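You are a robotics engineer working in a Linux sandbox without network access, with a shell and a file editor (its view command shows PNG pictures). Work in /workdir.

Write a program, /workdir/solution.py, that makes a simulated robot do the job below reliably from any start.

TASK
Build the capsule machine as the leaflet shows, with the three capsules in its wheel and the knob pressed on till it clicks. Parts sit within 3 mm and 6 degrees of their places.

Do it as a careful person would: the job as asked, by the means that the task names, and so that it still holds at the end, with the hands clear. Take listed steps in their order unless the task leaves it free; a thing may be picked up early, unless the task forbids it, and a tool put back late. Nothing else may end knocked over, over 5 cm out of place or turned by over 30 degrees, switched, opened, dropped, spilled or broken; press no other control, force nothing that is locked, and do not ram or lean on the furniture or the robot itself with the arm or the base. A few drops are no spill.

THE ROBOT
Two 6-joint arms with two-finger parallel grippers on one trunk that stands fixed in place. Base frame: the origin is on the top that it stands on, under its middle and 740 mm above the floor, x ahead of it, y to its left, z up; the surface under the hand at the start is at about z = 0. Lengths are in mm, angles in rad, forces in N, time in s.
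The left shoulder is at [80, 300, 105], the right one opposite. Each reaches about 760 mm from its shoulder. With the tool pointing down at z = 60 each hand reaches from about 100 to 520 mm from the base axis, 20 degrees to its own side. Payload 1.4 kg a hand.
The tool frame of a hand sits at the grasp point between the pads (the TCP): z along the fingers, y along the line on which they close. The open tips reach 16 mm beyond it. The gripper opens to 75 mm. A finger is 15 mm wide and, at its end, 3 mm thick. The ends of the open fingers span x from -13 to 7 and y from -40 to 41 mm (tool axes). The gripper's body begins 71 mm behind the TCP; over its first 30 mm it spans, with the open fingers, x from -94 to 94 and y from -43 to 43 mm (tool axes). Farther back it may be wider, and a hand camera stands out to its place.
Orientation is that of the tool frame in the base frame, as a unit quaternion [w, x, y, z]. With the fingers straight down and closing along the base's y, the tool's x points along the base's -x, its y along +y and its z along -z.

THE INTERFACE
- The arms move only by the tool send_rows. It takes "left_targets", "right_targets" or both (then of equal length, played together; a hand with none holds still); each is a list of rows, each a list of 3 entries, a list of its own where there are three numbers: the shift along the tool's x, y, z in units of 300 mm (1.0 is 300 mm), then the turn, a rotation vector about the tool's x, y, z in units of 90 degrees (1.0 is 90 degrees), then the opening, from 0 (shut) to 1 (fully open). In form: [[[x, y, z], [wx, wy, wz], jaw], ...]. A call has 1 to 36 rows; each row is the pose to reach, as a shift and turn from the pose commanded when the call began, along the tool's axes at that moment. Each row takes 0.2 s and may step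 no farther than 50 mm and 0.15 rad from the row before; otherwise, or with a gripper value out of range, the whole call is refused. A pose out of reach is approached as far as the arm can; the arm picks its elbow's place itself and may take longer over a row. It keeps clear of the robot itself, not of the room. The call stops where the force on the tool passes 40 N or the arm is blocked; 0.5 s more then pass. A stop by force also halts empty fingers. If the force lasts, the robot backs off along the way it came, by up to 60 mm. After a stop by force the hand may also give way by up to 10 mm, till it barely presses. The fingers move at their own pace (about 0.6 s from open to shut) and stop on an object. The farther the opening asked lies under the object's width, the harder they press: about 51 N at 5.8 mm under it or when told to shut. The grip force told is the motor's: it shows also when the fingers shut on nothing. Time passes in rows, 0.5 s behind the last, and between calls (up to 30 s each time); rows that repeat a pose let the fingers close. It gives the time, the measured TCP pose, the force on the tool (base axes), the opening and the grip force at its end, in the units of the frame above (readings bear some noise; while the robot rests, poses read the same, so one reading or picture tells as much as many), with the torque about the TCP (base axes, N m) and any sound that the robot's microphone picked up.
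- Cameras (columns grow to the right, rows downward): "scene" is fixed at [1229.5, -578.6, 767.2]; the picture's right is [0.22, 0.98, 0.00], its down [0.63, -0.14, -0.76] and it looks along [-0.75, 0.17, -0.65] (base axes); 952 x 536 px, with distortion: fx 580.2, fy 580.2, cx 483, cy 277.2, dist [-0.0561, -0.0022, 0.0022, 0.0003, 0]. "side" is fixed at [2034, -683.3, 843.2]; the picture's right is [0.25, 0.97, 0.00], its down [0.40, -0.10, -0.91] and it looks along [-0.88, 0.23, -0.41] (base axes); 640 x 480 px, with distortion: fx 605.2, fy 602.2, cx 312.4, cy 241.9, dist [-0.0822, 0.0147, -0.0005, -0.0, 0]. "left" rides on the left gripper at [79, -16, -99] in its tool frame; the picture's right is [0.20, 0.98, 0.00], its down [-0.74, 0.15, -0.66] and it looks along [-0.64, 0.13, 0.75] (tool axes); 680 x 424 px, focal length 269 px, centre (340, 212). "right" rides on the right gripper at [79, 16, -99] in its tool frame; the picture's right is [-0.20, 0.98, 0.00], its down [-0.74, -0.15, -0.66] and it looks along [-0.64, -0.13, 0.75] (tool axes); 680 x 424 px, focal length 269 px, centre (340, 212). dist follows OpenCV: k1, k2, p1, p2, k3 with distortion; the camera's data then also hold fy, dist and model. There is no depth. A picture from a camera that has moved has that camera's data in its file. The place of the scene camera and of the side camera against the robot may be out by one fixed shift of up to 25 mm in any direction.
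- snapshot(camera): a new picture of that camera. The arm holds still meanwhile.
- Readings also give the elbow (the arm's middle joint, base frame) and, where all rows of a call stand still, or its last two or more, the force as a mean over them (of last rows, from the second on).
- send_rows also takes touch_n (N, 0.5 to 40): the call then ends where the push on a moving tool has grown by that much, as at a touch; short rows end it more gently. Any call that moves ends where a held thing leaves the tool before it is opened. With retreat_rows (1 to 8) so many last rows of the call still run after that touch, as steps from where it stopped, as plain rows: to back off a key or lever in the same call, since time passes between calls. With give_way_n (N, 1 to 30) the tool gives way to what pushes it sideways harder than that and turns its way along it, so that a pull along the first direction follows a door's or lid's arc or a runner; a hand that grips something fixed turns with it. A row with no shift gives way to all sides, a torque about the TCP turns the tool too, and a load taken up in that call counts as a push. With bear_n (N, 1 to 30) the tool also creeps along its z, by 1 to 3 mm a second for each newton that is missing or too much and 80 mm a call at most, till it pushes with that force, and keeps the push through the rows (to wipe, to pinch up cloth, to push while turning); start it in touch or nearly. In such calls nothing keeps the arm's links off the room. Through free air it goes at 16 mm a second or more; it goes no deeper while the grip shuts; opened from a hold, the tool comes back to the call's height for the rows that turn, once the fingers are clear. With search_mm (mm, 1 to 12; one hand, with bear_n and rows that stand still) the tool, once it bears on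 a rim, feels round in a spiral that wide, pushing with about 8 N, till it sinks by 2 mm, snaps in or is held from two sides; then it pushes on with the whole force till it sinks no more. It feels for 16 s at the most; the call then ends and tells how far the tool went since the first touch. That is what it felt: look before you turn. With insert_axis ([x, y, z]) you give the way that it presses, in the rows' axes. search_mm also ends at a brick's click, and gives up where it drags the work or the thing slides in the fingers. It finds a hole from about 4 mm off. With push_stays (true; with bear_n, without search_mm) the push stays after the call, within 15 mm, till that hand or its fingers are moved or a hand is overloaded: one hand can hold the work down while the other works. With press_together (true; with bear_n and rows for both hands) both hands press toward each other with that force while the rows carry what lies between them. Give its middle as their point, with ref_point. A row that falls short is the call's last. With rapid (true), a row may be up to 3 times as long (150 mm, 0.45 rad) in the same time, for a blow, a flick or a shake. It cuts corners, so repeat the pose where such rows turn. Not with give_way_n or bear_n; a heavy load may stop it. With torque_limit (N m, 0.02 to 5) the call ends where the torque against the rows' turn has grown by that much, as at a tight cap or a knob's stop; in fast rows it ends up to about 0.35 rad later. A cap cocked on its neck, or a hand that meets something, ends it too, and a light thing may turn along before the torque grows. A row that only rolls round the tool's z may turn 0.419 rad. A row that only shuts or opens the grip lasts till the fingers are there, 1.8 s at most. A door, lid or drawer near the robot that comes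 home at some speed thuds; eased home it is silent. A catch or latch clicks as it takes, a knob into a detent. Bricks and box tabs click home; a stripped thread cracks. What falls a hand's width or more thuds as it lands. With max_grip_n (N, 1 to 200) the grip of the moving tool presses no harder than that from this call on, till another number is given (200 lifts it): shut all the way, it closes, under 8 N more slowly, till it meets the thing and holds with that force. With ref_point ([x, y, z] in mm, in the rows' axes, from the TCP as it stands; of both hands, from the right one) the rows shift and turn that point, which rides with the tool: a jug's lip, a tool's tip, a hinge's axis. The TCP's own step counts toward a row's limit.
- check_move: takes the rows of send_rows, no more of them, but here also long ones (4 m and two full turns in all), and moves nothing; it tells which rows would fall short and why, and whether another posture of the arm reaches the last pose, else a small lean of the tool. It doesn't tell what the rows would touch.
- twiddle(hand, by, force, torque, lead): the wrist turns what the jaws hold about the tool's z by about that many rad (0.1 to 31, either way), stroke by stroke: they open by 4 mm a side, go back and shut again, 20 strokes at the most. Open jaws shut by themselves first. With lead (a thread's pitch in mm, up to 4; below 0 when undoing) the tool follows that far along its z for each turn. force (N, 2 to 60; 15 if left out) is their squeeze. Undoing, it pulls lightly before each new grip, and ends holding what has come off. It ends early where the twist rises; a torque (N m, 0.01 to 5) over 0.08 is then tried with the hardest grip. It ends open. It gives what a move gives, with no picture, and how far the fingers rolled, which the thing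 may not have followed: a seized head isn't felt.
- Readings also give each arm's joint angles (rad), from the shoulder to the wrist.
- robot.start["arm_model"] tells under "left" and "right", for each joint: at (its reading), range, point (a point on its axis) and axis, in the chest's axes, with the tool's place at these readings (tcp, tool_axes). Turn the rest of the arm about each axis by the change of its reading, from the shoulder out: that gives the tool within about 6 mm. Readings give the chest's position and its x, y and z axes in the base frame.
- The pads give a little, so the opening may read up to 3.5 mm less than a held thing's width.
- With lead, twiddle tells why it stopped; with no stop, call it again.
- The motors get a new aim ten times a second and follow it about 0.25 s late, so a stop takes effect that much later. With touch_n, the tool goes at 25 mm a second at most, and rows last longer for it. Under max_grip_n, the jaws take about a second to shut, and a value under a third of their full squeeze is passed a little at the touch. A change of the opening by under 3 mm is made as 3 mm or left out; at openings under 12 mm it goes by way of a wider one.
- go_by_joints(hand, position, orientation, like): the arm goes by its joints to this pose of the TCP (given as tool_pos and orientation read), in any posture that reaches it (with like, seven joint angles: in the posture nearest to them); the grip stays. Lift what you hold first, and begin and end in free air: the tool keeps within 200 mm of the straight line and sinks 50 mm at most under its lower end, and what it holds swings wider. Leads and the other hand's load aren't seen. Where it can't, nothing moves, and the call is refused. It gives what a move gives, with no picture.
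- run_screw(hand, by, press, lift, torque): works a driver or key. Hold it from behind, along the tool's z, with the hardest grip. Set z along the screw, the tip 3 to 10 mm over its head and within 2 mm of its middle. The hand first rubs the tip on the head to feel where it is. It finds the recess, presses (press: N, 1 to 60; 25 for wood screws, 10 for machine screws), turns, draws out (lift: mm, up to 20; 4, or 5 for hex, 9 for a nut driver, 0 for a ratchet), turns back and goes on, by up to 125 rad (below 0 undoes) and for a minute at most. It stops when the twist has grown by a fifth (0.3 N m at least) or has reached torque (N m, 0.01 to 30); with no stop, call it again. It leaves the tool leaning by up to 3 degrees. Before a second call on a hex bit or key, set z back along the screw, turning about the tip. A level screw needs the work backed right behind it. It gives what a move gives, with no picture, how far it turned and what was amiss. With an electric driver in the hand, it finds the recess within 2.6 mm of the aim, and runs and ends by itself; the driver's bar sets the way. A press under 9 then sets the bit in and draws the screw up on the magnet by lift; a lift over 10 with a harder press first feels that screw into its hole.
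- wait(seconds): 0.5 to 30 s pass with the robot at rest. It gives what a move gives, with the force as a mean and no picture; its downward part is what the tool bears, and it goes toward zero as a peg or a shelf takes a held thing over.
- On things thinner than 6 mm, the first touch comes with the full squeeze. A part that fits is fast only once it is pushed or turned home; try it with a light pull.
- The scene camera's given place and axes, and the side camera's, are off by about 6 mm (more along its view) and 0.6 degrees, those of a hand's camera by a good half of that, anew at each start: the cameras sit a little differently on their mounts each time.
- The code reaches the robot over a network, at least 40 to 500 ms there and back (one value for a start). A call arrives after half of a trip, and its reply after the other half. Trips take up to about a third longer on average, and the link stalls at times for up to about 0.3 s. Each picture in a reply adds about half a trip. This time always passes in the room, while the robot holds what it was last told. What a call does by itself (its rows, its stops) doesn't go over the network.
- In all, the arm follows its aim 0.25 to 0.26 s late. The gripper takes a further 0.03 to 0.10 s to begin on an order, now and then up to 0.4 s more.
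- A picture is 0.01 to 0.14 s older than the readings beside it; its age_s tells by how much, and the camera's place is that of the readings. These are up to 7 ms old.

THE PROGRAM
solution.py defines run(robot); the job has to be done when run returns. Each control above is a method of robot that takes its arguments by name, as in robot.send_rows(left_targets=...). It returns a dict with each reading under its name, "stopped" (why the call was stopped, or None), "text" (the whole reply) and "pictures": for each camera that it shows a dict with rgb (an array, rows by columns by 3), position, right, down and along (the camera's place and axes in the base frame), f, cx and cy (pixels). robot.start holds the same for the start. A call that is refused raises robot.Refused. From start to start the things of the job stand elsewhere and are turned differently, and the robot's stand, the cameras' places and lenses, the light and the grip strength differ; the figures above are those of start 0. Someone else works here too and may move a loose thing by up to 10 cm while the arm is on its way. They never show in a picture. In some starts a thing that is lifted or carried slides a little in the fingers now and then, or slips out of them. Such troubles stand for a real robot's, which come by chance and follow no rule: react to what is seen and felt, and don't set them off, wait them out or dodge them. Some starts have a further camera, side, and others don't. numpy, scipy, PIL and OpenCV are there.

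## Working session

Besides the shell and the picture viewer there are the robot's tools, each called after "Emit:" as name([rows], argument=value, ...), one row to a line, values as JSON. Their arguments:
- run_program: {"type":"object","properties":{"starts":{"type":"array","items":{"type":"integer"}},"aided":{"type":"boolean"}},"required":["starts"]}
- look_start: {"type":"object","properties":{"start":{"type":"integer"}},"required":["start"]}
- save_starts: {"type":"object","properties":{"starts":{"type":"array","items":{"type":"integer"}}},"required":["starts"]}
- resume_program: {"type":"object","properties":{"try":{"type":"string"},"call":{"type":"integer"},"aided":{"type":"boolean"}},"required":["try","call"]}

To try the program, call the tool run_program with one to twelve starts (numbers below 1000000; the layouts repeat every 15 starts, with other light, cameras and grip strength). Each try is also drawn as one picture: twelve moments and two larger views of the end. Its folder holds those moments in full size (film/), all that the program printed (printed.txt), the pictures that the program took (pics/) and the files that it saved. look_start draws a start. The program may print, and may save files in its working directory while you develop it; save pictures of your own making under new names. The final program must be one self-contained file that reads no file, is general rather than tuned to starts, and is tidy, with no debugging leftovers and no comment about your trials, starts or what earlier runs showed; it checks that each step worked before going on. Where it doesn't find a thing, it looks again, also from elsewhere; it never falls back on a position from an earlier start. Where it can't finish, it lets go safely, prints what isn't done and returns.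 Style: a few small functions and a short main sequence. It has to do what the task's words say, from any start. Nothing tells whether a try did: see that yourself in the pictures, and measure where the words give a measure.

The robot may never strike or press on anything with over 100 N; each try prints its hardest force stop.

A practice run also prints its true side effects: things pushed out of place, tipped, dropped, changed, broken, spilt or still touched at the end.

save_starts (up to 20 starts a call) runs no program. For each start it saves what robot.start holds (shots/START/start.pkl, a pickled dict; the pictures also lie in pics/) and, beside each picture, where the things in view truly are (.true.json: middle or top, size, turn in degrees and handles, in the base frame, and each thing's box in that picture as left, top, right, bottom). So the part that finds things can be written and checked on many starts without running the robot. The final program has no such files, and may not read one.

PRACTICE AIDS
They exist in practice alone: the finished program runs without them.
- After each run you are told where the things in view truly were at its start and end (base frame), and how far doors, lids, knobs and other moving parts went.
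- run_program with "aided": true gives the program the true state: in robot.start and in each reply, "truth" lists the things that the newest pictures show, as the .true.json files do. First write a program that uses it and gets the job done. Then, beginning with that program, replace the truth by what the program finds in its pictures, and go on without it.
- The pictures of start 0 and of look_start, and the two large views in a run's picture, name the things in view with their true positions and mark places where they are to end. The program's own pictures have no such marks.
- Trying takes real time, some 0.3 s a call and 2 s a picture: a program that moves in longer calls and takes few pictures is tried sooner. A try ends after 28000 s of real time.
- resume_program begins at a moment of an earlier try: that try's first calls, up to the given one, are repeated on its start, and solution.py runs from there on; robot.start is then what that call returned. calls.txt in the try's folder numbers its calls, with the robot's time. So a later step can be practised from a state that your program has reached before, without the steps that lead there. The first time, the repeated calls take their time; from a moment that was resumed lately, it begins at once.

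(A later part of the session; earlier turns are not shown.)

```bash
cd /workdir && cat dev/src/d_arm.py dev/src/e_vision.py
```

```text
# ---------------------------------------------------------------- the arms

LOW = np.array([-2.583, -1.536, 0.30, -1.536, -1.536, -2.059])
HIGH = np.array([2.583, 2.059, 3.054, 1.536, 1.536, 2.059])
JOINT_AXES = np.array([Z, Y, Y, Y, X, Z])
JOINT_SHIFTS = np.array([(0, 0, 0), (20, 0, 0), (0, 0, 264), (-60, 0, 245), (0, 0, 74), (0, 0, 0)])
TO_TCP = pose((44, 0, 166.2))
MASSES = [(1.24, (0, 0, 132)), (0.85, (-30, 0, 122)), (0.46, (0, 0, 37)), (0.35, (0, 0, 10)), (0.6, (5, 0, 65))]
STIFFNESS = np.array([80, 80, 80, 10, 10, 10]) * 1000.0
JOINT_DOUBT = np.array([[1.7] * 6, [0, 0.15, 0.15, 1, 1, 1], [0.2, 0.15, 0.15, 0.3, 0.3, 0.4]]) * DEG
EYES = dict(right=(79.8, 14.8, -99), left=(78.5, -15.9, -98.5))


def chain(q):
    """Poses of the six links and of the TCP, from the foot of the arm."""
    links = [pose(JOINT_SHIFTS[j], q[..., j, None] * JOINT_AXES[j]) for j in range(6)] + [TO_TCP]
    return np.stack(list(itertools.accumulate(links, np.matmul)), -3)


def chain_angles(T):
    """Joint angles that bring the TCP to T; out of reach, the elbow comes out below its range."""
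    wrist = T[..., :3, 3] - T[..., :3, :3] @ TO_TCP[:3, 3]
    heading = np.arctan2(wrist[..., 1], wrist[..., 0])
    M = about(Z, -heading) @ T
    pitch = (np.arctan2(M[..., 0, 2], M[..., 2, 2]) + 1) % (2 * np.pi) - 1
    out = np.hypot(wrist[..., 0], wrist[..., 1]) - 20 - 74 * np.sin(pitch)
    rise = wrist[..., 2] - 74 * np.cos(pitch)
    fore = np.hypot(60, 245)
    bend = np.arccos(np.clip((out ** 2 + rise ** 2 - 264 ** 2 - fore ** 2) / (2 * 264 * fore), -1, 1))
    shoulder = np.arctan2(out, rise) - np.arctan2(fore * np.sin(bend), 264 + fore * np.cos(bend))
    elbow = bend + np.arctan2(60, 245)
    return np.stack([heading, shoulder, elbow, pitch - shoulder - elbow,
                     -np.arcsin(np.clip(M[..., 1, 2], -1, 1)), np.arctan2(M[..., 1, 0], M[..., 1, 1])], -1)


def joint_torques(links, point, force):
    """Torques (N mm) that a force at a point puts on the joints."""
    axes = np.einsum('...jik,jk->...ji', links[..., :6, :3, :3], JOINT_AXES)
    return (np.cross(point[..., None, :] - links[..., :6, :3, 3], force) * axes).sum(-1)


def weight_torques(q):
    """Torques (N m) of the arm's own weight."""
    links, total = chain(q), 0
    for j, (mass, middle) in enumerate(MASSES, 1):
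        point = links[..., j, :3, :] @ np.r_[middle, 1]
        total = total + joint_torques(links, point, -9.81e-3 * mass * Z) * (np.arange(6) <= j)
    return total


def slack(q):
    """How far the joints are from the ends of their ranges."""
    return np.minimum(q - LOW, HIGH - q).min(-1)


def balls(a, b, radius, count):
    return np.c_[np.linspace(a, b, count), np.full(count, radius)]


LINK_BALLS = [
    balls((0, 0, -60), (10, 0, 0), 45, 2),
    np.vstack([balls((0, 0, 50), (0, 0, 210), 36, 5), balls((0, -15, 264), (0, 15, 264), 42, 2)]),
    np.vstack([balls((-55, 0, 35), (-60, 0, 200), 34, 5), balls((-60, -12, 245), (-60, 12, 245), 38, 2)]),
    np.vstack([balls((-85, 0, 74), (-50, 0, 74), 35, 2), balls((-45, 0, 30), (-45, 0, 30), 36, 1)]),
    balls((0, 0, -5), (0, 0, 40), 37, 2)]
PALM_BALLS = np.vstack([np.c_[mesh(np.linspace(-82, 2, 5), (-32, -11, 11, 32), [-85]), np.full(20, 17)],
                        balls((-10, 0, -132), (60, 11, -108), 9, 6), balls((81, 15, -102), (81, 15, -102), 17, 1)])
FINGER_BALLS = np.vstack([balls((x0 - t, t, z), (x1 + t, t, z), t, n) for x0, x1, z, t, n in (
    (6.5, -6, 14, 1.6, 3), (7.5, -11, 6, 2, 3), (9, -17, -2, 2.5, 4), (10, -25, -12, 3, 4), (11, -32, -23, 4.5, 4),
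    (12, -40, -35, 6.5, 4), (14, -52, -50, 9, 4), (15, -94, -70, 10, 6))])
LINKS = sum(map(len, LINK_BALLS))


def hand_balls(opening, side):
    finger = FINGER_BALLS + [0, opening / 2, 0, 0]
    return np.vstack([PALM_BALLS * [1, side, 1, 1], finger, finger * [1, -1, 1, 1]])


class Arm(Frame):
    """The flange as the joints place it. Its state is the error of the joints' readings: a fixed part,
    a part that grows with the load, and a part that changes as the joints move."""

    def __init__(self, belief, hand):
        self.hand, self.side = hand, 1 if hand == 'right' else -1
        self.home = pose((60, -300 * self.side, 105))
        self.foot = Frame(belief, None, self.home, spread([7, 7, 3], 0.5))
        super().__init__(belief, self.foot, sigma=JOINT_DOUBT.ravel())
        self.tool = Frame(belief, self, sigma=spread(3, 1))
        self.eye = Frame(belief, self.tool)
        self.fingers = [Body(belief, 'finger', shape) for shape in FINGERS]
        self.errors, self.q, self.held = np.zeros((3, 6)), np.zeros(6), None
        self.command, self.jaw, self.claims = None, 75, []
        self.way, self.sag, self.band = np.zeros(6), np.zeros(6), np.array([0.3, 0.15, 0.9, 0.9, 0.65, 0.65]) * DEG

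    def read(self, reply):
        angles, s = reply[self.hand + '_joint angles'], self.side
        q = np.array([s * angles[0], angles[1], angles[3], angles[4], s * (angles[5] - np.pi / 2), s * angles[6]])
        self.forget(np.exp(-np.abs(q - self.q) / 0.25 - norm(q - self.q) / 1.5))
        self.q, self.load = q, weight_torques(q)
        self.opening = reply[self.hand + '_opening']
        self.correct(np.zeros(18))
        for finger, side in zip(self.fingers, (1, -1)):
            finger.parent, finger.local = self.tool, pose(side * self.opening / 2 * Y)

    def forget(self, keep):
        rows, cov = slice(self.slot.stop - 6, self.slot.stop), self.belief.cov
        self.errors[2] *= keep
        cov[rows] *= np.reshape(keep, (-1, 1))
        cov[:, rows] *= keep
        cov[rows, rows] += np.diag((1 - keep ** 2) * JOINT_DOUBT[2] ** 2)

    def error(self, load):
        return self.errors[0] + self.errors[1] * load + self.errors[2]

    def correct(self, step):
        self.errors += step.reshape(3, 6)
        self.link_poses = chain(self.q + self.error(self.load))
        self.local = self.link_poses[6]

    def basis(self):
        links = inv(self.local) @ self.link_poses[:6]
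        axes = np.einsum('jik,jk->ji', links[:, :3, :3], JOINT_AXES)
        J = np.c_[np.cross(links[:, :3, 3], axes), axes].T
        return np.c_[J, J * self.load, J]

    def friction(self, q):
        """How far each joint's command must lead to move it."""
        return self.band + np.abs(weight_torques(q)) * [0, 0.135 * DEG, 0, 0, 0, 0]

    def links(self, q):
        """Where the links and the tool truly are at these readings."""
        links = self.foot.local @ chain(q + self.error(weight_torques(q)))
        links[..., 6, :, :] = links[..., 6, :, :] @ self.tool.local
        return links

    def solve(self, T):
        """The readings at which the tool truly is at T."""
        q = chain_angles(inv(self.foot.local) @ T @ inv(self.tool.local))
        return np.where(q[..., 2:3] > 0.25, q - self.error(weight_torques(q - self.errors[0])), -9)

    def outline(self, links=None, opening=None, load=None):
        """Balls (centres, radii) that cover the links, the hand and its load, in this order."""
        links = self.links(self.q) if links is None else links
        hand = hand_balls(self.opening if opening is None else opening, self.side)
        if load:
            hand = np.vstack([hand, np.pad(carry(load.local, load.shape.skin), ((0, 0), (0, 1)))])
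        sets = LINK_BALLS + [hand]
        centres = [carry(links[..., j, :, :], part[:, :3]) for j, part in zip((0, 1, 2, 3, 4, 6), sets)]
        return np.concatenate(centres, -2), np.vstack(sets)[:, 3]


# ---------------------------------------------------------------- pictures

WOOD = np.array([0.14, -0.27])
HUES = dict(teal=(180, 24, 0.22), blue=(122, 25, 0.15), purple=(72, 24, 0.2), yellow=(-84, 12, 0.55),
            orange=(-52, 13, 0.46), red=(-12, 22, 0.42))
PALE = dict(white=(0.19, 0.65), ivory=(0.19, 1.12), snow=(0.1, 1.16))


def soft_step(value):
    return np.clip(value + 0.5, 0, 1)


def likeness(tone, colour):
    """How much tones (log red/green, log blue/green, brightness) look like a colour, from 0 to 1."""
    a, b, bright = np.moveaxis(tone, -1, 0)
    strength = np.hypot(a, b)
    if colour in PALE:
        most, least = PALE[colour]
        return soft_step((most - strength) / (0.35 * most)) * soft_step((bright - least) / 0.2)
    if colour == 'dark':
        return soft_step((0.62 - bright) / 0.15)
    if colour == 'glass':
        green = soft_step((0.1 - np.abs(a + 0.02)) / 0.04) * soft_step((0.09 - np.abs(b + 0.18)) / 0.04)
        return np.maximum(green, 0.55 * soft_step((0.88 - bright) / 0.1))
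    hue, width, least = HUES[colour]
    off = np.abs((np.arctan2(b, a) / DEG - hue + 180) % 360 - 180)
    return soft_step((width - off) / 8) * soft_step((strength - least) / (0.3 * least))


def sample(image, pixels):
    flat = pixels.reshape(-1, 2).astype(np.float32)
    padded = np.pad(flat, ((0, -len(flat) % 1000 or 1000), (0, 0))).reshape(-1, 1000, 2)
    values = cv2.remap(image, padded, None, cv2.INTER_LINEAR, borderMode=cv2.BORDER_REPLICATE)
    return values.reshape(-1, *image.shape[2:])[:len(flat)].reshape(pixels.shape[:-1] + image.shape[2:])


def camera_pose(picture):
    axes = np.array([picture['right'], picture['down'], picture['along']]).T
    return pose(picture['position'], Rotation.from_matrix(axes).as_rotvec())


class View:
    """A picture, the frame it was taken from, and the parts of the robot that stood in it."""

    def __init__(self, picture, frame, arms):
        self.frame, self.dist = frame, picture.get('dist')
        self.focal = np.array([picture['f'], picture.get('fy', picture['f'])])
        self.centre = np.array([picture['cx'], picture['cy']]) - 0.5
        self.size = np.array(picture['rgb'].shape[1::-1])
        rgb = picture['rgb'].astype(np.float32)
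        log = np.log(cv2.GaussianBlur(rgb, (0, 0), 0.8) + 8)
        self.tone = np.dstack([log[..., 0] - log[..., 1], log[..., 2] - log[..., 1], np.exp(log.mean(2)) - 8])
        top = carry(inv(frame.world), table_grid(12))
        wood = sample(self.tone, self.project(top[self.shows(top)]))
        wood = wood[(np.abs(wood[:, :2] - WOOD) < [0.12, 0.14]).all(1)]
        level = np.median(wood, 0) if len(wood) > 40 else np.r_[WOOD, 135]
        self.tone -= np.r_[level[:2] - WOOD, 0].astype(np.float32)
        self.tone[..., 2] /= level[2]
        mix = np.array([[1 / 3, 1 / 3, 1 / 3], [1.2, -1.2, 0], [0, -1.2, 1.2]], np.float32)
        self.contrast = cv2.transform(cv2.GaussianBlur(rgb, (0, 0), 0.6), mix)
        self.grain = float(np.median(norm(self.contrast[::5, 1:] - self.contrast[::5, :-1], axis=2)))
        self.hands, self.balls = [], []
        for arm in arms:
            self.hands += [(f.shape, f.seen_from(frame)) for f in arm.fingers]
            self.hands.append((SHAPES['palm'], arm.tool.seen_from(frame)))
            centres, radii = arm.outline()
            centres = carry(inv(frame.world), centres)
            own = norm(arm.eye.seen_from(frame)[:3, 3]) < 10
            count = LINKS + (0 if own else len(PALM_BALLS))
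            self.balls.append(np.c_[centres, radii + 2][:count])
        self.balls = np.vstack(self.balls)

    def project(self, points):
        p = points[..., :2] / np.maximum(points[..., 2:], 1e-3)
        if self.dist is not None:
            k1, k2, p1, p2, k3 = self.dist
            r2 = np.minimum((p * p).sum(-1, keepdims=True), 1.5)
            p = p * (1 + r2 * (k1 + r2 * (k2 + r2 * k3)) + 2 * p @ [[p2], [p1]]) + r2 * [p2, p1]
        return p * self.focal + self.centre

    def shows(self, points):
        pixels = self.project(points)
        return (points[..., 2] > 20) & ((pixels > 3) & (pixels < self.size - 4)).all(-1)

    def cast(self, rays, scene):
        """Depth, normal and colour of the first opaque thing along each ray."""
        along = rays @ self.balls[:, :3].T
        inside = self.balls[:, 3] ** 2 - (self.balls[:, :3] ** 2).sum(1) + along ** 2
        depth = np.where((inside > 0) & (along > 0), along - np.sqrt(np.abs(inside)), np.inf).min(1)
        normal, colour = np.zeros_like(rays), np.full(len(rays), None)
        for shape, T in scene:
            origin, local = -T[:3, 3] @ T[:3, :3], rays @ T[:3, :3]
            if shape.colour == 'glass' or not len(rays_near(origin, local, shape.bounds)):
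                continue
            for solid in shape.solids:
                k = rays_near(origin, local, solid)
                if len(k):
                    t, n = solid.cast(origin, local[k])
                    first = t < depth[k]
                    depth[k[first]], normal[k[first]] = t[first], n[first] @ T[:3, :3].T
                    colour[k[first]] = solid.colour
        return depth, normal, colour

    def outline(self, targets, others, count=500):
        """Visible edge points of the targets, with their normals in the picture and the colours on both sides."""
        rows = []
        for shape, T in targets:
            e = shape.edges
            pitch = max(norm(T[:3, 3]), 100) / self.focal[0] * 2.5
            e = e[np.arange(len(e)) * 0.618034 % 1 < e[:, 12] / pitch]
            points, turned = carry(T, e[:, :3]), e[:, 3:12].reshape(-1, 3, 3) @ T[:3, :3].T
            facing = np.einsum('nij,nj->ni', turned, unit(points))
            crease = ((e[:, 6:9] * e[:, 9:12]).sum(1) < 0.87) & (shape.colour != 'glass')
            keep = self.shows(points) & (np.abs(facing[:, 0]) < 0.96) & (crease | (facing[:, 1] * facing[:, 2] < 0))
            inward = np.sign(np.cross(turned[:, 0], points) @ carry(T, shape.bounds.middle[None])[0])
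            rows.append(np.c_[points, turned[:, 0] * np.where(inward < 0, 1, -1)[:, None],
                              np.full(len(e), shape.colour == 'glass')][keep])
        rows = np.vstack(rows)
        rows = rows[np.arange(len(rows)) * 0.414214 % 1 < count / max(len(rows), 1)]
        points, glass = rows[:, :3], rows[:, 6] > 0
        normals = unit(self.project(points + 0.1 * rows[:, 3:6]) - self.project(points))[:, ::-1] * [1, -1]
        aside = np.c_[normals, np.zeros(len(points))] * 1.2 / self.focal[0] * points[:, 2:]
        hits = self.cast(unit(np.vstack([points, points - aside, points + aside])), targets + others)
        depth, normal, colour = (np.reshape(h, (3, len(points)) + h.shape[1:]) for h in hits)
        beyond = np.minimum(depth, 1e5) - norm(points, axis=1)
        touch = 8 * points[:, 2] / self.focal[0] + 1
        real = (colour[1] != colour[2]) | ((normal[1] * normal[2]).sum(1) < 0.85) | (np.ptp(beyond[1:], axis=0) > 2 * touch)
        keep = (beyond[0] > -0.4) & (beyond[1:].min(0) > -touch) & (glass | real & (beyond[1:].min(0) < touch))
        return points[keep], normals[keep], np.where(glass, [['glass'], [None]], colour[1:]).T[keep]

    def edge_profiles(self, points, normals, colours, reach):
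        """Along each normal, in half pixels: the strength and the exact place of the edges there."""
        t = np.arange(-2 * reach - 4, 2 * reach + 5, dtype=np.float32) / 2
        line = self.project(points)[:, None] + normals[:, None] * t[:, None]
        rows = [sample(self.contrast, line + k * normals[:, None, ::-1] * [1, -1]) for k in (-1.2, 0, 1.2)]
        across = norm(np.gradient(sum(rows) / 3, axis=1), axis=2) * 2
        sideways = norm(rows[2] - rows[0], axis=2) / 2.4
        strength = np.maximum(across - self.grain, 0) / (across + 4 + self.grain)
        strength *= across ** 2 / (across ** 2 + 2 * sideways ** 2 + 0.1)
        tone = sample(self.tone, line)
        for colour in set(colours.ravel()) - {None, 'board', 'glass', 'ivory', 'shade'}:
            k = np.nonzero((colours == colour).any(1))[0]
            like = likeness(tone[k], colour)
            for side, shift in enumerate((3, -3)):
                beside = np.roll(like, shift, 1)
                strength[k] *= np.where((colours[k, side] == colour)[:, None], 0.1 + 0.9 * beside, 1 - 0.7 * beside)
        shaded = (colours == 'shade') @ [1, -1]
        rising = (np.roll(tone[..., 2], -2, 1) - np.roll(tone[..., 2], 2, 1)) * shaded[:, None]
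        strength *= np.where(shaded[:, None], np.clip(rising / 0.08, 0.05, 1), 1)
        k = np.nonzero(colours[:, 0] == 'glass')[0]
        tinge = np.abs(tone[k, :, 0] + 0.1) + 0.4 * np.abs(tone[k, :, 1] + 0.08)
        strength[k] = np.sqrt(strength[k]) * np.clip((np.roll(tinge, -3, 1) - np.roll(tinge, 3, 1)) / 0.06, 0.05, 1)
        before, after = np.roll(across, 1, 1), np.roll(across, -1, 1)
        strength *= (across >= before) & (across > after) & (np.abs(t) <= reach)
        place = t + np.clip(0.25 * (before - after) / np.minimum(before - 2 * across + after, -1e-6), -0.25, 0.25)
        return strength.astype(np.float32), place.astype(np.float32)


def rays_near(origin, rays, solid):
    to = solid.middle - origin
    return np.nonzero(to @ to - (rays @ to) ** 2 < solid.half @ solid.half + 0.1)[0]


class Match:
    """Fits a rigid group of shapes to the edges of a view, from a pose and its covariance."""
    STRAY = 0.1

    def __init__(self, view, group, others, T, doubt):
        self.view, self.group, self.others, self.start = view, group, others, T
        values, vectors = np.linalg.eigh(doubt * 1.5 + np.diag(spread(0.1, 0.05) ** 2))
        self.root = vectors * np.sqrt(np.abs(values))
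        self.guess, self.quality, self.count, self.score = np.zeros(6), 0, 0, -np.inf
        for wide in (True, False):
            if not self.linearise(wide):
                return
            self.search() if wide else self.settle()

    def linearise(self, wide):
        view = self.view
        self.pose = T = self.start @ untwist(self.root @ self.guess)
        points, normals, colours = view.outline([(s, T @ L) for s, L in self.group], self.others, 350 if wide else 700)
        self.count = len(points)
        if self.count < 12:
            return False
        pixels = view.project(points)
        slope = np.stack([((view.project(points + 0.01 * a) - pixels) * normals).sum(1) * 100 for a in T[:3, :3].T], 1)
        self.slopes = np.c_[slope, np.cross(carry(inv(T), points), slope)]
        self.J = self.slopes @ self.root
        self.blur = np.quantile(norm(self.J, axis=1), 0.8)
        self.reach = int(np.clip(2.5 * self.blur + 3, 4, 60)) if wide else 5
        self.strength, self.place = view.edge_profiles(points, normals, colours, self.reach)
        self.weight = min(1, 60 / self.count)
        return True

    def attraction(self, guesses, width):
        """For each guess and edge point: how well an edge agrees, and how far off it lies."""
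        kernel = np.exp(-0.5 * (np.arange(-int(6 * width), int(6 * width) + 1) / 2 / width) ** 2)[None]
        shift = (guesses - self.guess) @ self.J.T
        cell = np.clip(np.rint(2 * shift).astype(int) + 2 * self.reach + 4, 0, 4 * self.reach + 8)
        mass, moment = (cv2.filter2D(m, -1, kernel, borderType=cv2.BORDER_CONSTANT)[np.arange(self.count), cell]
                        for m in (self.strength, self.strength * self.place))
        mass = np.maximum(mass, 1e-4)
        return mass, moment / mass - shift

    def scores(self, guesses, width):
        mass = np.minimum(self.attraction(guesses, width)[0], 1)
        return self.weight * np.log1p(mass / self.STRAY).sum(1) - 0.5 * (guesses ** 2).sum(1)

    def improve(self, guesses, width):
        mass, off = self.attraction(guesses, width)
        weights = mass / (mass + 3 * self.STRAY) * self.weight / (0.6 * width) ** 2
        normal = (self.J.T * weights[:, None]) @ self.J + np.eye(6)
        return guesses + np.linalg.solve(normal, ((weights * off) @ self.J - guesses)[..., None])[..., 0]

    def search(self):
        width = np.clip(0.25 * self.blur, 1.2, 6)
        guesses = RANDOM.normal(size=(int(np.clip(150 * self.blur, 100, 1500)), 6))
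        guesses[0] = 0
        guesses = guesses[np.argsort(-self.scores(guesses, width))[:int(np.clip(6 * self.blur, 6, 40))]]
        for w in np.geomspace(width, 1, 8):
            guesses = self.improve(guesses, w)
        self.guess = guesses[self.scores(guesses, 1).argmax()]

    def settle(self):
        guess = self.guess[None]
        for width in (1.5, 1.2, 1, 0.8, 0.7, 0.7):
            guess = self.improve(guess, width)
        (mass,), (off,) = self.attraction(guess, 0.7)
        weights = mass / (mass + 3 * self.STRAY) * self.weight / 0.5 ** 2
        self.pose = self.start @ untwist(self.root @ guess[0])
        self.information = (self.slopes.T * weights) @ self.slopes
        self.pull = self.slopes.T @ (weights * off)
        self.quality = np.mean(mass / (mass + self.STRAY))
        self.surprise = norm(guess)
        self.score = self.quality - 0.004 * self.surprise ** 2
```

```bash
cd /workdir && cat dev/src/f_scene.py dev/src/g_plan.py dev/src/h_design.py
```

```text
# ---------------------------------------------------------------- the things on the table

TABLE, TABLE_HALF = about(Z, -44.5 * DEG, (295, -334, 0)), np.array([660, 365])
COUNTS = dict(mast=1, housing=1, deck=1, wheel=1, lid=1, leaflet=1, ramp=1, knob=1, cup=1, capsule=3, rack=1, post=4, pane=4)
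PERIOD = dict(lid=90, wheel=90, post=90, rack=180, pane=180, knob=0, capsule=0)
LOOK_ALIKES = {kind: about(Z, yaws) for kind, yaws in dict(
    housing=QUARTERS, deck=QUARTERS, cup=QUARTERS, ramp=QUARTERS[::2], post=QUARTERS[:3] / 3, wheel=QUARTERS / 4).items()}
LOOK_ALIKES['rack'] = pose(mesh([0], [-50, 0, 50], [0]))
GOOD = 0.5


def table_grid(step, margin=0):
    half = TABLE_HALF - margin
    spots = carry(TABLE, mesh(np.arange(-half[0], half[0], step), np.arange(-half[1], half[1], step), [0]))
    return spots[(spots[:, 0] > -170) & (norm(spots - [60, -300, 0], axis=1) < 900)]


def probes(group, colour, step):
    """Points of a group of shapes that show a colour."""
    pieces = [(solid, rim, T) for shape, T in group for solid, rim in zip(shape.solids, shape.rims)
              if solid.colour == colour]
    sizes = np.cumsum([np.sort(solid.half)[1:].prod() for solid, _, _ in pieces])
    inside = []
    for k in RANDOM.permutation(np.searchsorted(sizes, np.linspace(0, sizes[-1], 62)[1:-1])):
        solid, rim, T = pieces[k]
        point = rim[RANDOM.integers(len(rim)), :3]
        inset = step * (0.4 if len(solid.hulls) > 1 else RANDOM.uniform(0.1, 2))
        inside.append(carry(T, point + (solid.middle - point) * min(1, inset / norm(solid.middle - point)))[0])
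    return np.array(inside)


class Scene:
    """All things, both arms and the latest views."""

    def __init__(self, start):
        self.belief = belief = Belief()
        self.arms = {hand: Arm(belief, hand) for hand in ('right', 'left')}
        self.bodies = [Body(belief, kind) for kind, count in COUNTS.items() for _ in range(count)]
        self.housing, self.rack = self.all('housing')[0], self.all('rack')[0]
        self.table = Frame(belief)
        self.all('mast')[0].rest(pose(), 8, 0)
        for pane, y in zip(self.all('pane'), SLOTS):
            pane.put(self.rack, pose((0, y, 10)), spread([0.8, 0.4, 0.1], [1, 0.1, 0.3]))
            pane.found = True
        self.cameras = dict(scene=Frame(belief, None, camera_pose(start['pictures']['scene']), spread(14, 0.6)))
        for hand, arm in self.arms.items():
            arm.read(start)
            mount = inv(tool_reading(start, hand)) @ camera_pose(start['pictures'][hand])
            arm.eye.put(arm.tool, mount, spread(3, 0.35))
            self.cameras[hand] = arm.eye
        self.views, self.spare = [], [Frame(belief) for _ in range(8)]

    def all(self, kind):
        return [b for b in self.bodies if b.kind == kind]

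    def known(self):
        return [b for b in self.bodies if b.known]

    def other(self, arm):
        return self.arms['left' if arm.hand == 'right' else 'right']

    def unseen_height(self):
        """How high things may stand that have not been found yet."""
        return max([b.shape.height for b in self.bodies if not b.known], default=0)

    def group(self, body):
        return [body] + [b for b in self.bodies if b.found and b.parent is body]

    def new_view(self, camera, picture):
        frame = self.spare.pop() if self.spare else self.views.pop(0).frame
        frame.put(self.cameras[camera], np.eye(4), np.zeros(6))
        frame.attach(None)
        self.views.append(View(picture, frame, self.arms.values()))
        return self.views[-1]

    def match(self, view, body, T=None, doubt=None):
        group = self.group(body)
        others = view.hands + [(b.shape, b.seen_from(view.frame)) for b in self.known() if b not in group]
        return Match(view, [(b.shape, b.seen_from(body)) for b in group], others,
                     body.seen_from(view.frame) if T is None else T,
                     self.belief.doubt(view.frame, body) if doubt is None else doubt)

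    def fit(self, view, body):
        """Refine a thing's pose from a view; None if too little of it shows, else whether it is there."""
        match = self.match(view, body)
        if match.count >= 20 and (match.quality < 0.62 or match.surprise > 4.5):
            shift = body.free * (spread(5, 6) if body.parent else spread([8, 8, 0], [0, 0, 6]))
            again = self.match(view, body, doubt=self.belief.doubt(view.frame, body) + np.diag(shift ** 2))
            if again.count > 0.7 * match.count and again.score > max(match.score + 0.08, 0.62):
                body.loosen(shift)
                match = again
        if match.quality > GOOD:
            self.belief.observe(view.frame, body, match.pose, match.information, match.pull)
        return None if match.count < 20 else match.quality > GOOD

    def fit_fingers(self, view, arm):
        first, second = arm.fingers
        group = [(first.shape, np.eye(4)), (second.shape, second.seen_from(first))]
        palm = [(SHAPES['palm'], arm.tool.seen_from(view.frame))]
        match = Match(view, group, palm, first.seen_from(arm.eye), self.belief.doubt(arm.eye, first))
        if match.quality > 0.3:
            self.belief.observe(arm.eye, first, match.pose, match.information, match.pull)
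        view.hands = [(shape, first.seen_from(arm.eye) @ T) for shape, T in group] + palm + [
            entry for entry in view.hands if norm(entry[1][:3, 3]) > 160]

    def prominence(self, view, body):
        """About how many pixels across a thing shows."""
        corners = carry(body.seen_from(view.frame), body.shape.edges[::len(body.shape.edges) // 30, :3])
        return view.shows(corners).mean() ** 2 * body.shape.radius * view.focal[0] / norm(corners, axis=1).mean()

    def settle_view(self, view, skip=(), count=2):
        """Pin a view down by the largest things in it."""
        marks = [b for b in self.known() if b.parent is None and b.shape.colour in HUES and b not in skip]
        for body in sorted(marks, key=lambda b: -self.prominence(view, b))[:count + 2]:
            if count and self.prominence(view, body) > 8 and self.fit(view, body):
                count -= 1

    def evidence(self, view, body, colour):
        """+1 where a view shows the colour, -1 where it does not, 0 where something known is in the way."""
        image = (2 * likeness(view.tone, colour) - 1).astype(np.float32)
        things = [(b.shape, b.seen_from(view.frame)) for b in self.known() if b.kind not in ('pane', 'rack')]
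        hulls = [carry(T, s.corners) for shape, T in things + view.hands for s in shape.blocks]
        hulls += [ball[:3] + lathe([(ball[3], 0)], sides=12) for ball in view.balls]
        mask = np.zeros(image.shape, np.uint8)
        for points in hulls:
            if points[:, 2].min() > 5:
                pixels = np.clip(np.rint(view.project(points)), -3000, 3000).astype(np.int32)
                cv2.fillConvexPoly(mask, cv2.convexHull(pixels), 1)
        image[cv2.dilate(mask, np.ones((3, 3), np.uint8)) > 0] = 0
        if colour not in HUES and body.kind != 'leaflet':
            T, pixels = inv(TABLE) @ view.frame.world, mesh(*map(np.arange, view.size[::-1]))[:, ::-1]
            rays = np.c_[(pixels - view.centre) / view.focal, np.ones(len(pixels))] @ T[:3, :3].T
            hits = T[:2, 3] + rays[:, :2] * T[2, 3] / np.maximum(-rays[:, 2:], 1e-3)
            image *= (np.abs(hits) < TABLE_HALF - 10).all(1).reshape(image.shape)
        return cv2.GaussianBlur(image, (0, 0), 1)

    def candidates(self, body, views):
        """The likeliest poses of a thing anywhere on the table."""
        colour = 'glass' if body is self.rack else body.shape.colour
        width = body.shape.bounds.half[0]
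        step = np.clip(width / 6, 5, 24)
        inside = probes([(b.shape, b.seen_from(body)) for b in self.group(body)], colour, step)
        if body.kind == 'post':
            inside[:, 2] = 84
        around = lathe([(1.6 * width + 8, inside[:, 2].mean())], sides=12)
        images = [self.evidence(view, body, 'snow' if body.kind == 'capsule' else colour) for view in views]
        if body.kind in ('leaflet', 'post'):
            images = [cv2.morphologyEx(image, cv2.MORPH_CLOSE, np.ones((int(4 + width / 8),) * 2)) for image in images]

        def seen(points):
            for view, image in zip(views, images):
                local = carry(inv(view.frame.world), points)
                yield sample(image, view.project(local)) * view.shows(local), unit(local)

        def cost(places, count=60):
            poses, votes = about(Z, places[:, 2], places * [1, 1, 0]), []
            rings = seen(carry(poses, around)) if width < 30 else [(np.zeros((1, 1)), None)] * len(views)
            for (shown, rays), (ring, _) in zip(seen(carry(poses, inside[:count])), rings):
                rays = rays - rays.mean(1, keepdims=True)
                size = norm(np.cross(rays[:, 1:], rays[:, :-1]), axis=2).mean(1) ** 0.25
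                votes.append(size * (np.maximum(shown.mean(1), -0.4) - 2 * np.maximum((ring > 0).mean(1) - 0.35, 0)))
            return 0.7 * np.max(votes, 0) - np.sum(votes, 0)

        spots = table_grid(step)
        things = [(b.shape, b.world) for b in self.known()]
        spots = spots[gaps(spots + 5 * Z, np.full(len(spots), 0.7 * body.shape.bounds.half[:2].min()), things) > 0]
        spots = spots[np.max([e.max(1) for e, _ in seen(spots[:, None] + inside[:4 if width < 30 else 16])], 0) > 0]
        yaws = np.arange(0, PERIOD.get(body.kind, 360) or 1, np.clip(1200 / width, 10, 90)) * DEG
        places = (spots[:, None] + np.outer(yaws, Z)).reshape(-1, 3)
        if len(places):
            costs = np.concatenate([cost(part, 20) for part in np.array_split(places, 1 + len(places) // 3000)])
            places = places[np.argsort(costs)[:1500]]
        for _ in range(5):
            if len(places):
                best = evolve(cost, places, [step, step, 0.2], 8, 64)
                places = places[norm(places[:, :2] - best[:2], axis=1) > min(width + 8, 40)]
                if cost(best[None])[0] < 0:
                    yield about(Z, best[2], best * [1, 1, 0])

    def best_match(self, view, body, poses, sigma):
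        matches = [self.match(view, body, T, np.diag(sigma ** 2)) for T in inv(view.frame.world) @ poses]
        enough = max(20, self.prominence(view, body))
        return max([m for m in matches if m.count >= enough and m.score > GOOD], key=lambda m: m.score, default=None)

    def accept(self, body, match):
        """Take a thing to stand on the table where a match has found it."""
        body.rest(match.view.frame.world @ match.pose, 40, 20)
        self.belief.observe(match.view.frame, body, match.pose, match.information, match.pull)

    def find(self, body, views):
        """Search the whole table for a thing."""
        body.found = False
        reach = np.clip(body.shape.bounds.half[0] / 10, 4, 15)
        sigma = body.free * spread([reach, reach, 1.5], [0.4, 0.4, 8])
        for T in self.candidates(body, views):
            body.put(None, T, sigma)
            ranked = sorted(views, key=lambda v: -self.prominence(v, body))[:3]
            alikes = T @ LOOK_ALIKES.get(body.kind, up([0]))
            matches = [m for m in (self.best_match(view, body, alikes, sigma) for view in ranked) if m]
            if sum(m.score for m in matches) > 0.64 + 0.1 * len(matches[1:]):
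                best = max(matches, key=lambda m: m.score + 0.1 * np.log(self.prominence(m.view, body) + 1))
                self.accept(body, best)
                for match in matches:
                    if match is not best:
                        self.fit(match.view, body)
                return True
        return False

    def follow_up(self, view, body):
        """Make sure that a loose thing is where it was, else look for it in this view."""
        if self.fit(view, body) is False:
            last = body.world
            if not self.find(body, [view]):
                body.rest(last, 3, 3)


def tool_reading(reply, hand):
    return pose(reply[hand + '_tool_pos'],
                Rotation.from_quat(np.roll(reply[hand + '_orientation'], -1)).as_rotvec())


# ---------------------------------------------------------------- keeping clear

FAR = 40


def gaps(points, radii, things):
    """The gap between each ball and the nearest of the things, up to FAR."""
    gap = np.full(len(points), FAR, np.float32)
    for shape, T in things:
        corners = carry(T, shape.bounds.corners)
        near = np.arange(len(points))
        for k in (2, 0, 1):
            off = np.abs(points[near, k] - corners[:, k].mean()) - radii[near]
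            near = near[off < np.ptp(corners[:, k]) / 2 + FAR]
        local = carry(inv(T).astype(np.float32), points[near])
        gap[near] = np.minimum(gap[near], np.min([b.distance(local) for b in shape.blocks], 0) - radii[near])
    return gap


def clearance(scene, arm, q, opening=None, skip=(), load=None, floor=0):
    """The least gap between the arm at these readings, with its load, and everything around it."""
    links = arm.links(q.reshape(-1, 6))
    centres, radii = arm.outline(links, opening, load)
    radii = radii + np.select([np.arange(len(radii)) < n for n in (LINKS, LINKS + len(PALM_BALLS))], [8, 3])
    upper = carry(inv(links[:, 1]), centres[:, LINKS:]) - 132 * Z
    upper[..., 2] = np.maximum(np.abs(upper[..., 2]) - 132, 0)
    least = np.minimum((norm(upper, axis=2) - radii[LINKS:]).min(1) - 40,
                       (centres[:, LINKS:, 2] - radii[LINKS:]).min(1) - floor)
    centres, radii = centres[:, 3:], radii[3:]
    points, sizes = centres.reshape(-1, 3).astype(np.float32), np.tile(radii, len(links)).astype(np.float32)
    things = [(b.shape, b.world) for b in scene.known() if b not in skip and b is not arm.held]
    gap = gaps(points, sizes, things + [(SHAPES['foot'], a.foot.local) for a in scene.arms.values()])
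    gap = np.minimum(gap, (points - TABLE[:3, 3]) @ TABLE[:3, 1] + TABLE_HALF[1] + 15 - sizes)
    other = scene.other(arm)
    for posture in [] if other in skip else [other.q, *other.claims]:
        others, reach = other.outline(other.links(posture))
        near = np.nonzero(((points > others.min(0) - 130) & (points < others.max(0) + 130)).all(1))[0]
        gap[near] = np.minimum(gap[near], (cdist(points[near], others[::2]) - reach[::2]).min(1) - sizes[near] - 15)
    return np.minimum(least, gap.reshape(len(links), -1).min(1)).reshape(q.shape[:-1])


def curve(start, bends, goal, count):
    """Points along cubic curves, one for each pair of control points."""
    t = np.linspace(0, 1, count)[:, None]
    return ((1 - t) ** 3 * start + 3 * t * (1 - t) ** 2 * bends[..., :1, :]
            + 3 * t ** 2 * (1 - t) * bends[..., 1:, :] + t ** 3 * goal)


def route(scene, arm, goal):
    """Joint angles along a way to the goal that stays clear of everything."""
    def gap(q):
        return clearance(scene, arm, q, load=arm.held, floor=scene.unseen_height())

    def shortfall(path):
        tips = chain(path)[..., 6, :3, 3]
        wanted = [end + 0.4 * norm(tips - tips[:, k, None], axis=2) for end, k in zip(ends, (0, -1))]
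        gaps_along = gap(path)
        beyond = np.maximum(np.minimum(0.05, slack(path[:, [0, -1]]).min()) - slack(path), 0) * 300
        return (np.maximum(np.minimum(np.minimum(*wanted), 30) - gaps_along, 0) + beyond,
                np.maximum(np.minimum(ends.min() - 2, 10) - gaps_along, 0) + beyond)

    def cost(bends):
        path = curve(arm.q, bends, goal, 26)
        tight, hit = shortfall(path)
        length = norm(np.diff(path, axis=1) * [1.5, 1.5, 1.2, 0.7, 0.6, 0.4], axis=2).sum(1)
        return tight.max(1) + 2 * tight.mean(1) + 5 * hit.max(1) + 4 * (length - norm(goal - arm.q))

    ends = gap(np.array([arm.q, goal]))
    straight = np.linspace(arm.q, goal, 4)[None, 1:3]
    for wide in (0.3, 0.6, 1):
        raised = straight - RANDOM.exponential(wide, (16, 2, 6)) * [0, 0.7, 0.5, 0.3, 0, 0]
        bends = straight if cost(straight)[0] < 4 else np.vstack([straight, raised])
        path = curve(arm.q, evolve(cost, bends, wide, int(6 + 14 * wide), 20, enough=9), goal, 80)
        if shortfall(path[None])[1].max() < 1:
            return path
    raise Trouble(f'no clear way for the {arm.hand} arm')


def viewpoint(scene, arm, target, distance, rise, heading=None):
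    """Joint angles at which the arm's camera sees the target from about this distance and elevation."""
    yaw, tip, roll, far, nod = RANDOM.uniform(-1, 1, (5, 6000))
    eyes = (about(Z, yaw * np.pi, target) @ about(Y, np.pi / 2 + rise + 0.6 * tip) @ about(Z, roll * np.pi)
            @ up(-distance * 1.8 ** far) @ about(X, 0.15 * nod - 0.3))
    q = arm.solve(eyes @ inv(arm.eye.local))
    cost = np.abs(far) + 0.7 * np.abs(tip) + 0.1 * norm(q - arm.q, axis=1) + 0.3 * np.abs(q[:, 4])
    if heading is not None:
        cost += 1 - np.cos(yaw * np.pi - heading)
    best = np.argsort(cost + 100 * (slack(q) < 0.1))[:min(300, (slack(q) >= 0.1).sum())]
    if len(best):
        gap = clearance(scene, arm, q[best], load=arm.held, floor=scene.unseen_height())
        centres, radii = scene.other(arm).outline()
        sight = np.linspace(eyes[best, :3, 3], target, 12)[:-3].reshape(-1, 3)
        hidden = (cdist(sight, centres) < radii + 15).any(1).reshape(-1, len(best)).any(0)
        k = (cost[best] + hidden + (FAR - gap) / 25 + 100 * (gap < 20)).argmin()
        if gap[k] >= 20:
            return q[best[k]]
    raise Trouble(f'no place to look from for the {arm.hand} arm')


# ---------------------------------------------------------------- grips

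ALL_ROUND = np.arange(24) * 15 * DEG
Pinch = namedtuple('Pinch', 'xs zs pad yaws width opening force')
PINCHES = dict(
    cup=Pinch([0], [21], 8, QUARTERS[1::2], 54, 73, 25),
    ramp=Pinch([0], [20], 6, QUARTERS[1::2], 44, 64, 200),
    deck=Pinch([0], [19], 6, ALL_ROUND, 23.4, 50, 200),
    wheel=Pinch([0], [104, 90], 0, ALL_ROUND, 15.8, 45, 200),
    capsule=Pinch([0], [14.5], 9, ALL_ROUND, 32, 56, 20),
    post=Pinch([0], [66, 54, 42], 0, QUARTERS, 22, 44, 200),
    pane=Pinch([0, -20, 20, -40, 40], [66, 54, 42, 30], 0, QUARTERS[::2], 3, 22, 200),
    lid=Pinch([0], [14], 8.5, ALL_ROUND, 31.6, 54, 200),
    knob=Pinch([0], [13], 8, ALL_ROUND, 38.4, 62, 200))
Seat = namedtuple('Seat', 'kind frame place entry drops', defaults=[(0,)])
Plan = namedtuple('Plan', 'merit arm body grip seat goal')


def symmetries(kind):
    return about(Z, np.arange(0, 360, PERIOD.get(kind, 360) or 15) * DEG)


@functools.cache
def grips(kind):
    """Poses of the tool that can hold a thing, in the thing's frame, and their merits."""
    pinch = PINCHES[kind]
    x, z, yaw, tilt = mesh(pinch.xs, pinch.zs, pinch.yaws, np.arange(-88, 89, 8) * DEG).T
    raised = 2 * np.abs(np.sin(2 * tilt)) * (kind == 'lid')
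    tools = about(Z, yaw, np.c_[x, 0 * x, z + raised]) @ about(Y, np.pi - tilt) @ up(-pinch.pad)
    hand = hand_balls(pinch.opening, 1)
    points = carry(tools, hand[:, :3]).reshape(-1, 3)
    gap = gaps(points, np.tile(hand[:, 3] + 6 * (hand[:, 2] < -60), len(tools)), [(SHAPES[kind], np.eye(4))])
    free = gap.reshape(len(tools), -1).min(1) > 0
    return tools[free], (-3 * tilt ** 2 - 0.04 * (pinch.zs[0] - z) - 0.08 * np.abs(x))[free]


def stand_off(shape, T, grip):
    """How far the open hand must rise from a grip to be clear above a thing that lies at T."""
    return carry(T, shape.bounds.corners)[:, 2].max() - (T @ grip)[..., 2, 3] + 28


def ease(scene, arm, body, tools, rise, opening):
    """How freely the arm holds a thing at these poses of the tool and rises from them; -inf if it cannot."""
    flat = tools.reshape(-1, 4, 4)
    _, first, back = np.unique(flat.reshape(-1, 16).round(2) + 0.0, axis=0, return_index=True, return_inverse=True)
    heights = np.outer(np.broadcast_to(rise, tools.shape[:-2]).ravel()[first], [0, 0.4, 1])
    q = arm.solve(up(heights) @ flat[first, None])
    room, gap = slack(q).min(1), np.zeros(len(q))
    if (room > 0.06).any():
        gap[room > 0.06] = clearance(scene, arm, q[room > 0.06], opening, [body, scene.other(arm)], floor=-10).min(1)
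    merit = 40 * np.minimum(room, 0.25) + 1.2 * np.minimum(gap, 14) - 2 * np.abs(q[:, 0, 4]) - 2 * (arm.side < 0)
    return np.where(gap > 2, merit, -np.inf)[back.ravel()].reshape(tools.shape[:-2])


def takes(scene, arm, body, T):
    """The merit of each grip for taking up a thing that lies at T."""
    tools, merit = grips(body.kind)
    return merit + ease(scene, arm, body, T @ tools, stand_off(body.shape, T, tools), PINCHES[body.kind].opening)


def puts(scene, arm, body, seat, tools):
    """For each grip: the merit of putting a thing on a seat, and the thing's pose there at which it is let go."""
    goals = seat.place @ up(np.array(seat.drops))[:, None] @ symmetries(body.kind)
    rise = np.maximum(seat.entry + 6 - np.array(seat.drops), 24)[:, None]
    merit = ease(scene, arm, body, seat.frame.world @ goals @ tools[:, None, None], rise, PINCHES[body.kind].width + 8)
    merit = (merit - 0.25 * np.array(seat.drops)[:, None]).reshape(len(tools), -1)
    return merit.max(1), goals.reshape(-1, 4, 4)[merit.argmax(1)]


def best_plan(arm, body, seat, tools, take, put):
    k = (take + put[0]).argmax()
    return Plan(take[k] + put[0][k], arm, body, tools[k], seat, put[1][k])


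def free_spots(scene, body):
    """Seats on which a thing can be put down for a while."""
    if body.kind == 'pane':
        slots = [pose((0, y, 10)) for y in SLOTS]
        return [Seat('pane', scene.rack, T, 9) for T in slots if all(
            norm((scene.rack.world @ T - p.world)[:3, 3]) > 20 for p in scene.all('pane'))]
    spots = table_grid(25, 30 + body.shape.bounds.half[0])
    things = [(b.shape, b.world) for b in scene.known() if b is not body]
    room = gaps(spots + 5 * Z, np.full(len(spots), body.shape.radius), things)
    cost = np.abs(norm(spots - [60, -300, 0], axis=1) - 400) + 0.15 * norm(spots - body.world[:3, 3], axis=1)
    cost, seats = np.where(room > 0, cost - 4 * room, np.inf), []
    while len(seats) < 4 and np.isfinite(cost.min()):
        seats.append(spots[cost.argmin()])
        cost[norm(spots - seats[-1], axis=1) < 90] = np.inf
    yaws = [0] if len(PINCHES[body.kind].yaws) > 4 else np.arange(0, PERIOD.get(body.kind, 360), 30) * DEG
    return [Seat(body.kind, scene.table, about(Z, yaw, spot), 10) for spot in seats for yaw in yaws]


def plan_move(scene, bodies, seats):
    """The next move toward filling the seats: to the hardest of them, or to a spot for a new grip."""
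    arms, tools = list(scene.arms.values()), grips(seats[0].kind)[0]
    onward = [(arm, seat, puts(scene, arm, bodies[0], seat, tools)) for arm in arms for seat in seats]
    holders = [arm for arm in arms if arm.held]
    if holders:
        starts = [(arm, arm.held, inv(arm.held.local)[None], np.full(1, 30)) for arm in holders]
        plans = [best_plan(arm, body, seat, grip, take, puts(scene, arm, body, seat, grip))
                 for arm, body, grip, take in starts for seat in seats]
    else:
        starts = [(arm, body, tools, takes(scene, arm, body, body.world)) for arm in arms for body in bodies]
        plans = [best_plan(arm, body, seat, tools, take, put)
                 for arm, body, _, take in starts for same, seat, put in onward if same is arm]
    each = [max((p for p in plans if p.seat is seat), key=lambda p: p.merit) for seat in seats]
    direct = min(each, key=lambda p: (p.merit < 24, abs(p.merit - 24)))
    if direct.merit >= 24:
        return direct
    plans = [direct]
    arm, body, grip, take = max(starts, key=lambda start: start[3].max())
    for spot in free_spots(scene, body):
        first = best_plan(arm, body, spot, grip, take, puts(scene, arm, body, spot, grip))
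        if first.merit > 0:
            again = {a: takes(scene, a, body, spot.frame.world @ spot.place) for a in arms}
            second = max((again[a] + put[0]).max() for a, _, put in onward)
            plans.append(first._replace(merit=min(first.merit, second - 10) + 0.1 * first.merit - 4))
    best = max(plans, key=lambda p: p.merit)
    if not np.isfinite(best.merit):
        raise Trouble(f'no grip brings the {body.kind} to its place')
    return best


# ---------------------------------------------------------------- the machine

def leaflet_steps(housing):
    """The seats of the parts, step by step."""
    def seat(kind, x, y, z, entry, yaw=0, drops=(0,)):
        return Seat(kind, housing, about(Z, yaw * DEG, (x, y, z)), entry, drops)

    sides = [(0, -PEG, 0), (PEG, 0, 90), (0, PEG, 0), (-PEG, 0, 90)]
    return [[seat('cup', 0, -107, TRAY_TOP, 7)],
            [seat('ramp', 0, -45, FLOOR_TOP, 9)],
            [seat('deck', 0, 0, WALL_TOP, PEG_TOP - WALL_TOP)],
            [seat('wheel', 0, 0, DECK_TOP, 22)],
            [seat('capsule', x, y, DECK_TOP, 22, drops=(16, 20)) for x, y in ((0, 34), (-34, 0), (34, 0))],
            [seat('post', a * PEG, b * PEG, DECK_TOP, PEG_TOP - DECK_TOP) for a, b in CORNERS],
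            [seat('pane', x, y, DECK_TOP, 84, yaw, (0, 14, 28)) for x, y, yaw in sides],
            [seat('lid', 0, 0, POST_TOP, 34)],
            [seat('knob', 0, 0, POST_TOP + 17, 17)]]
```

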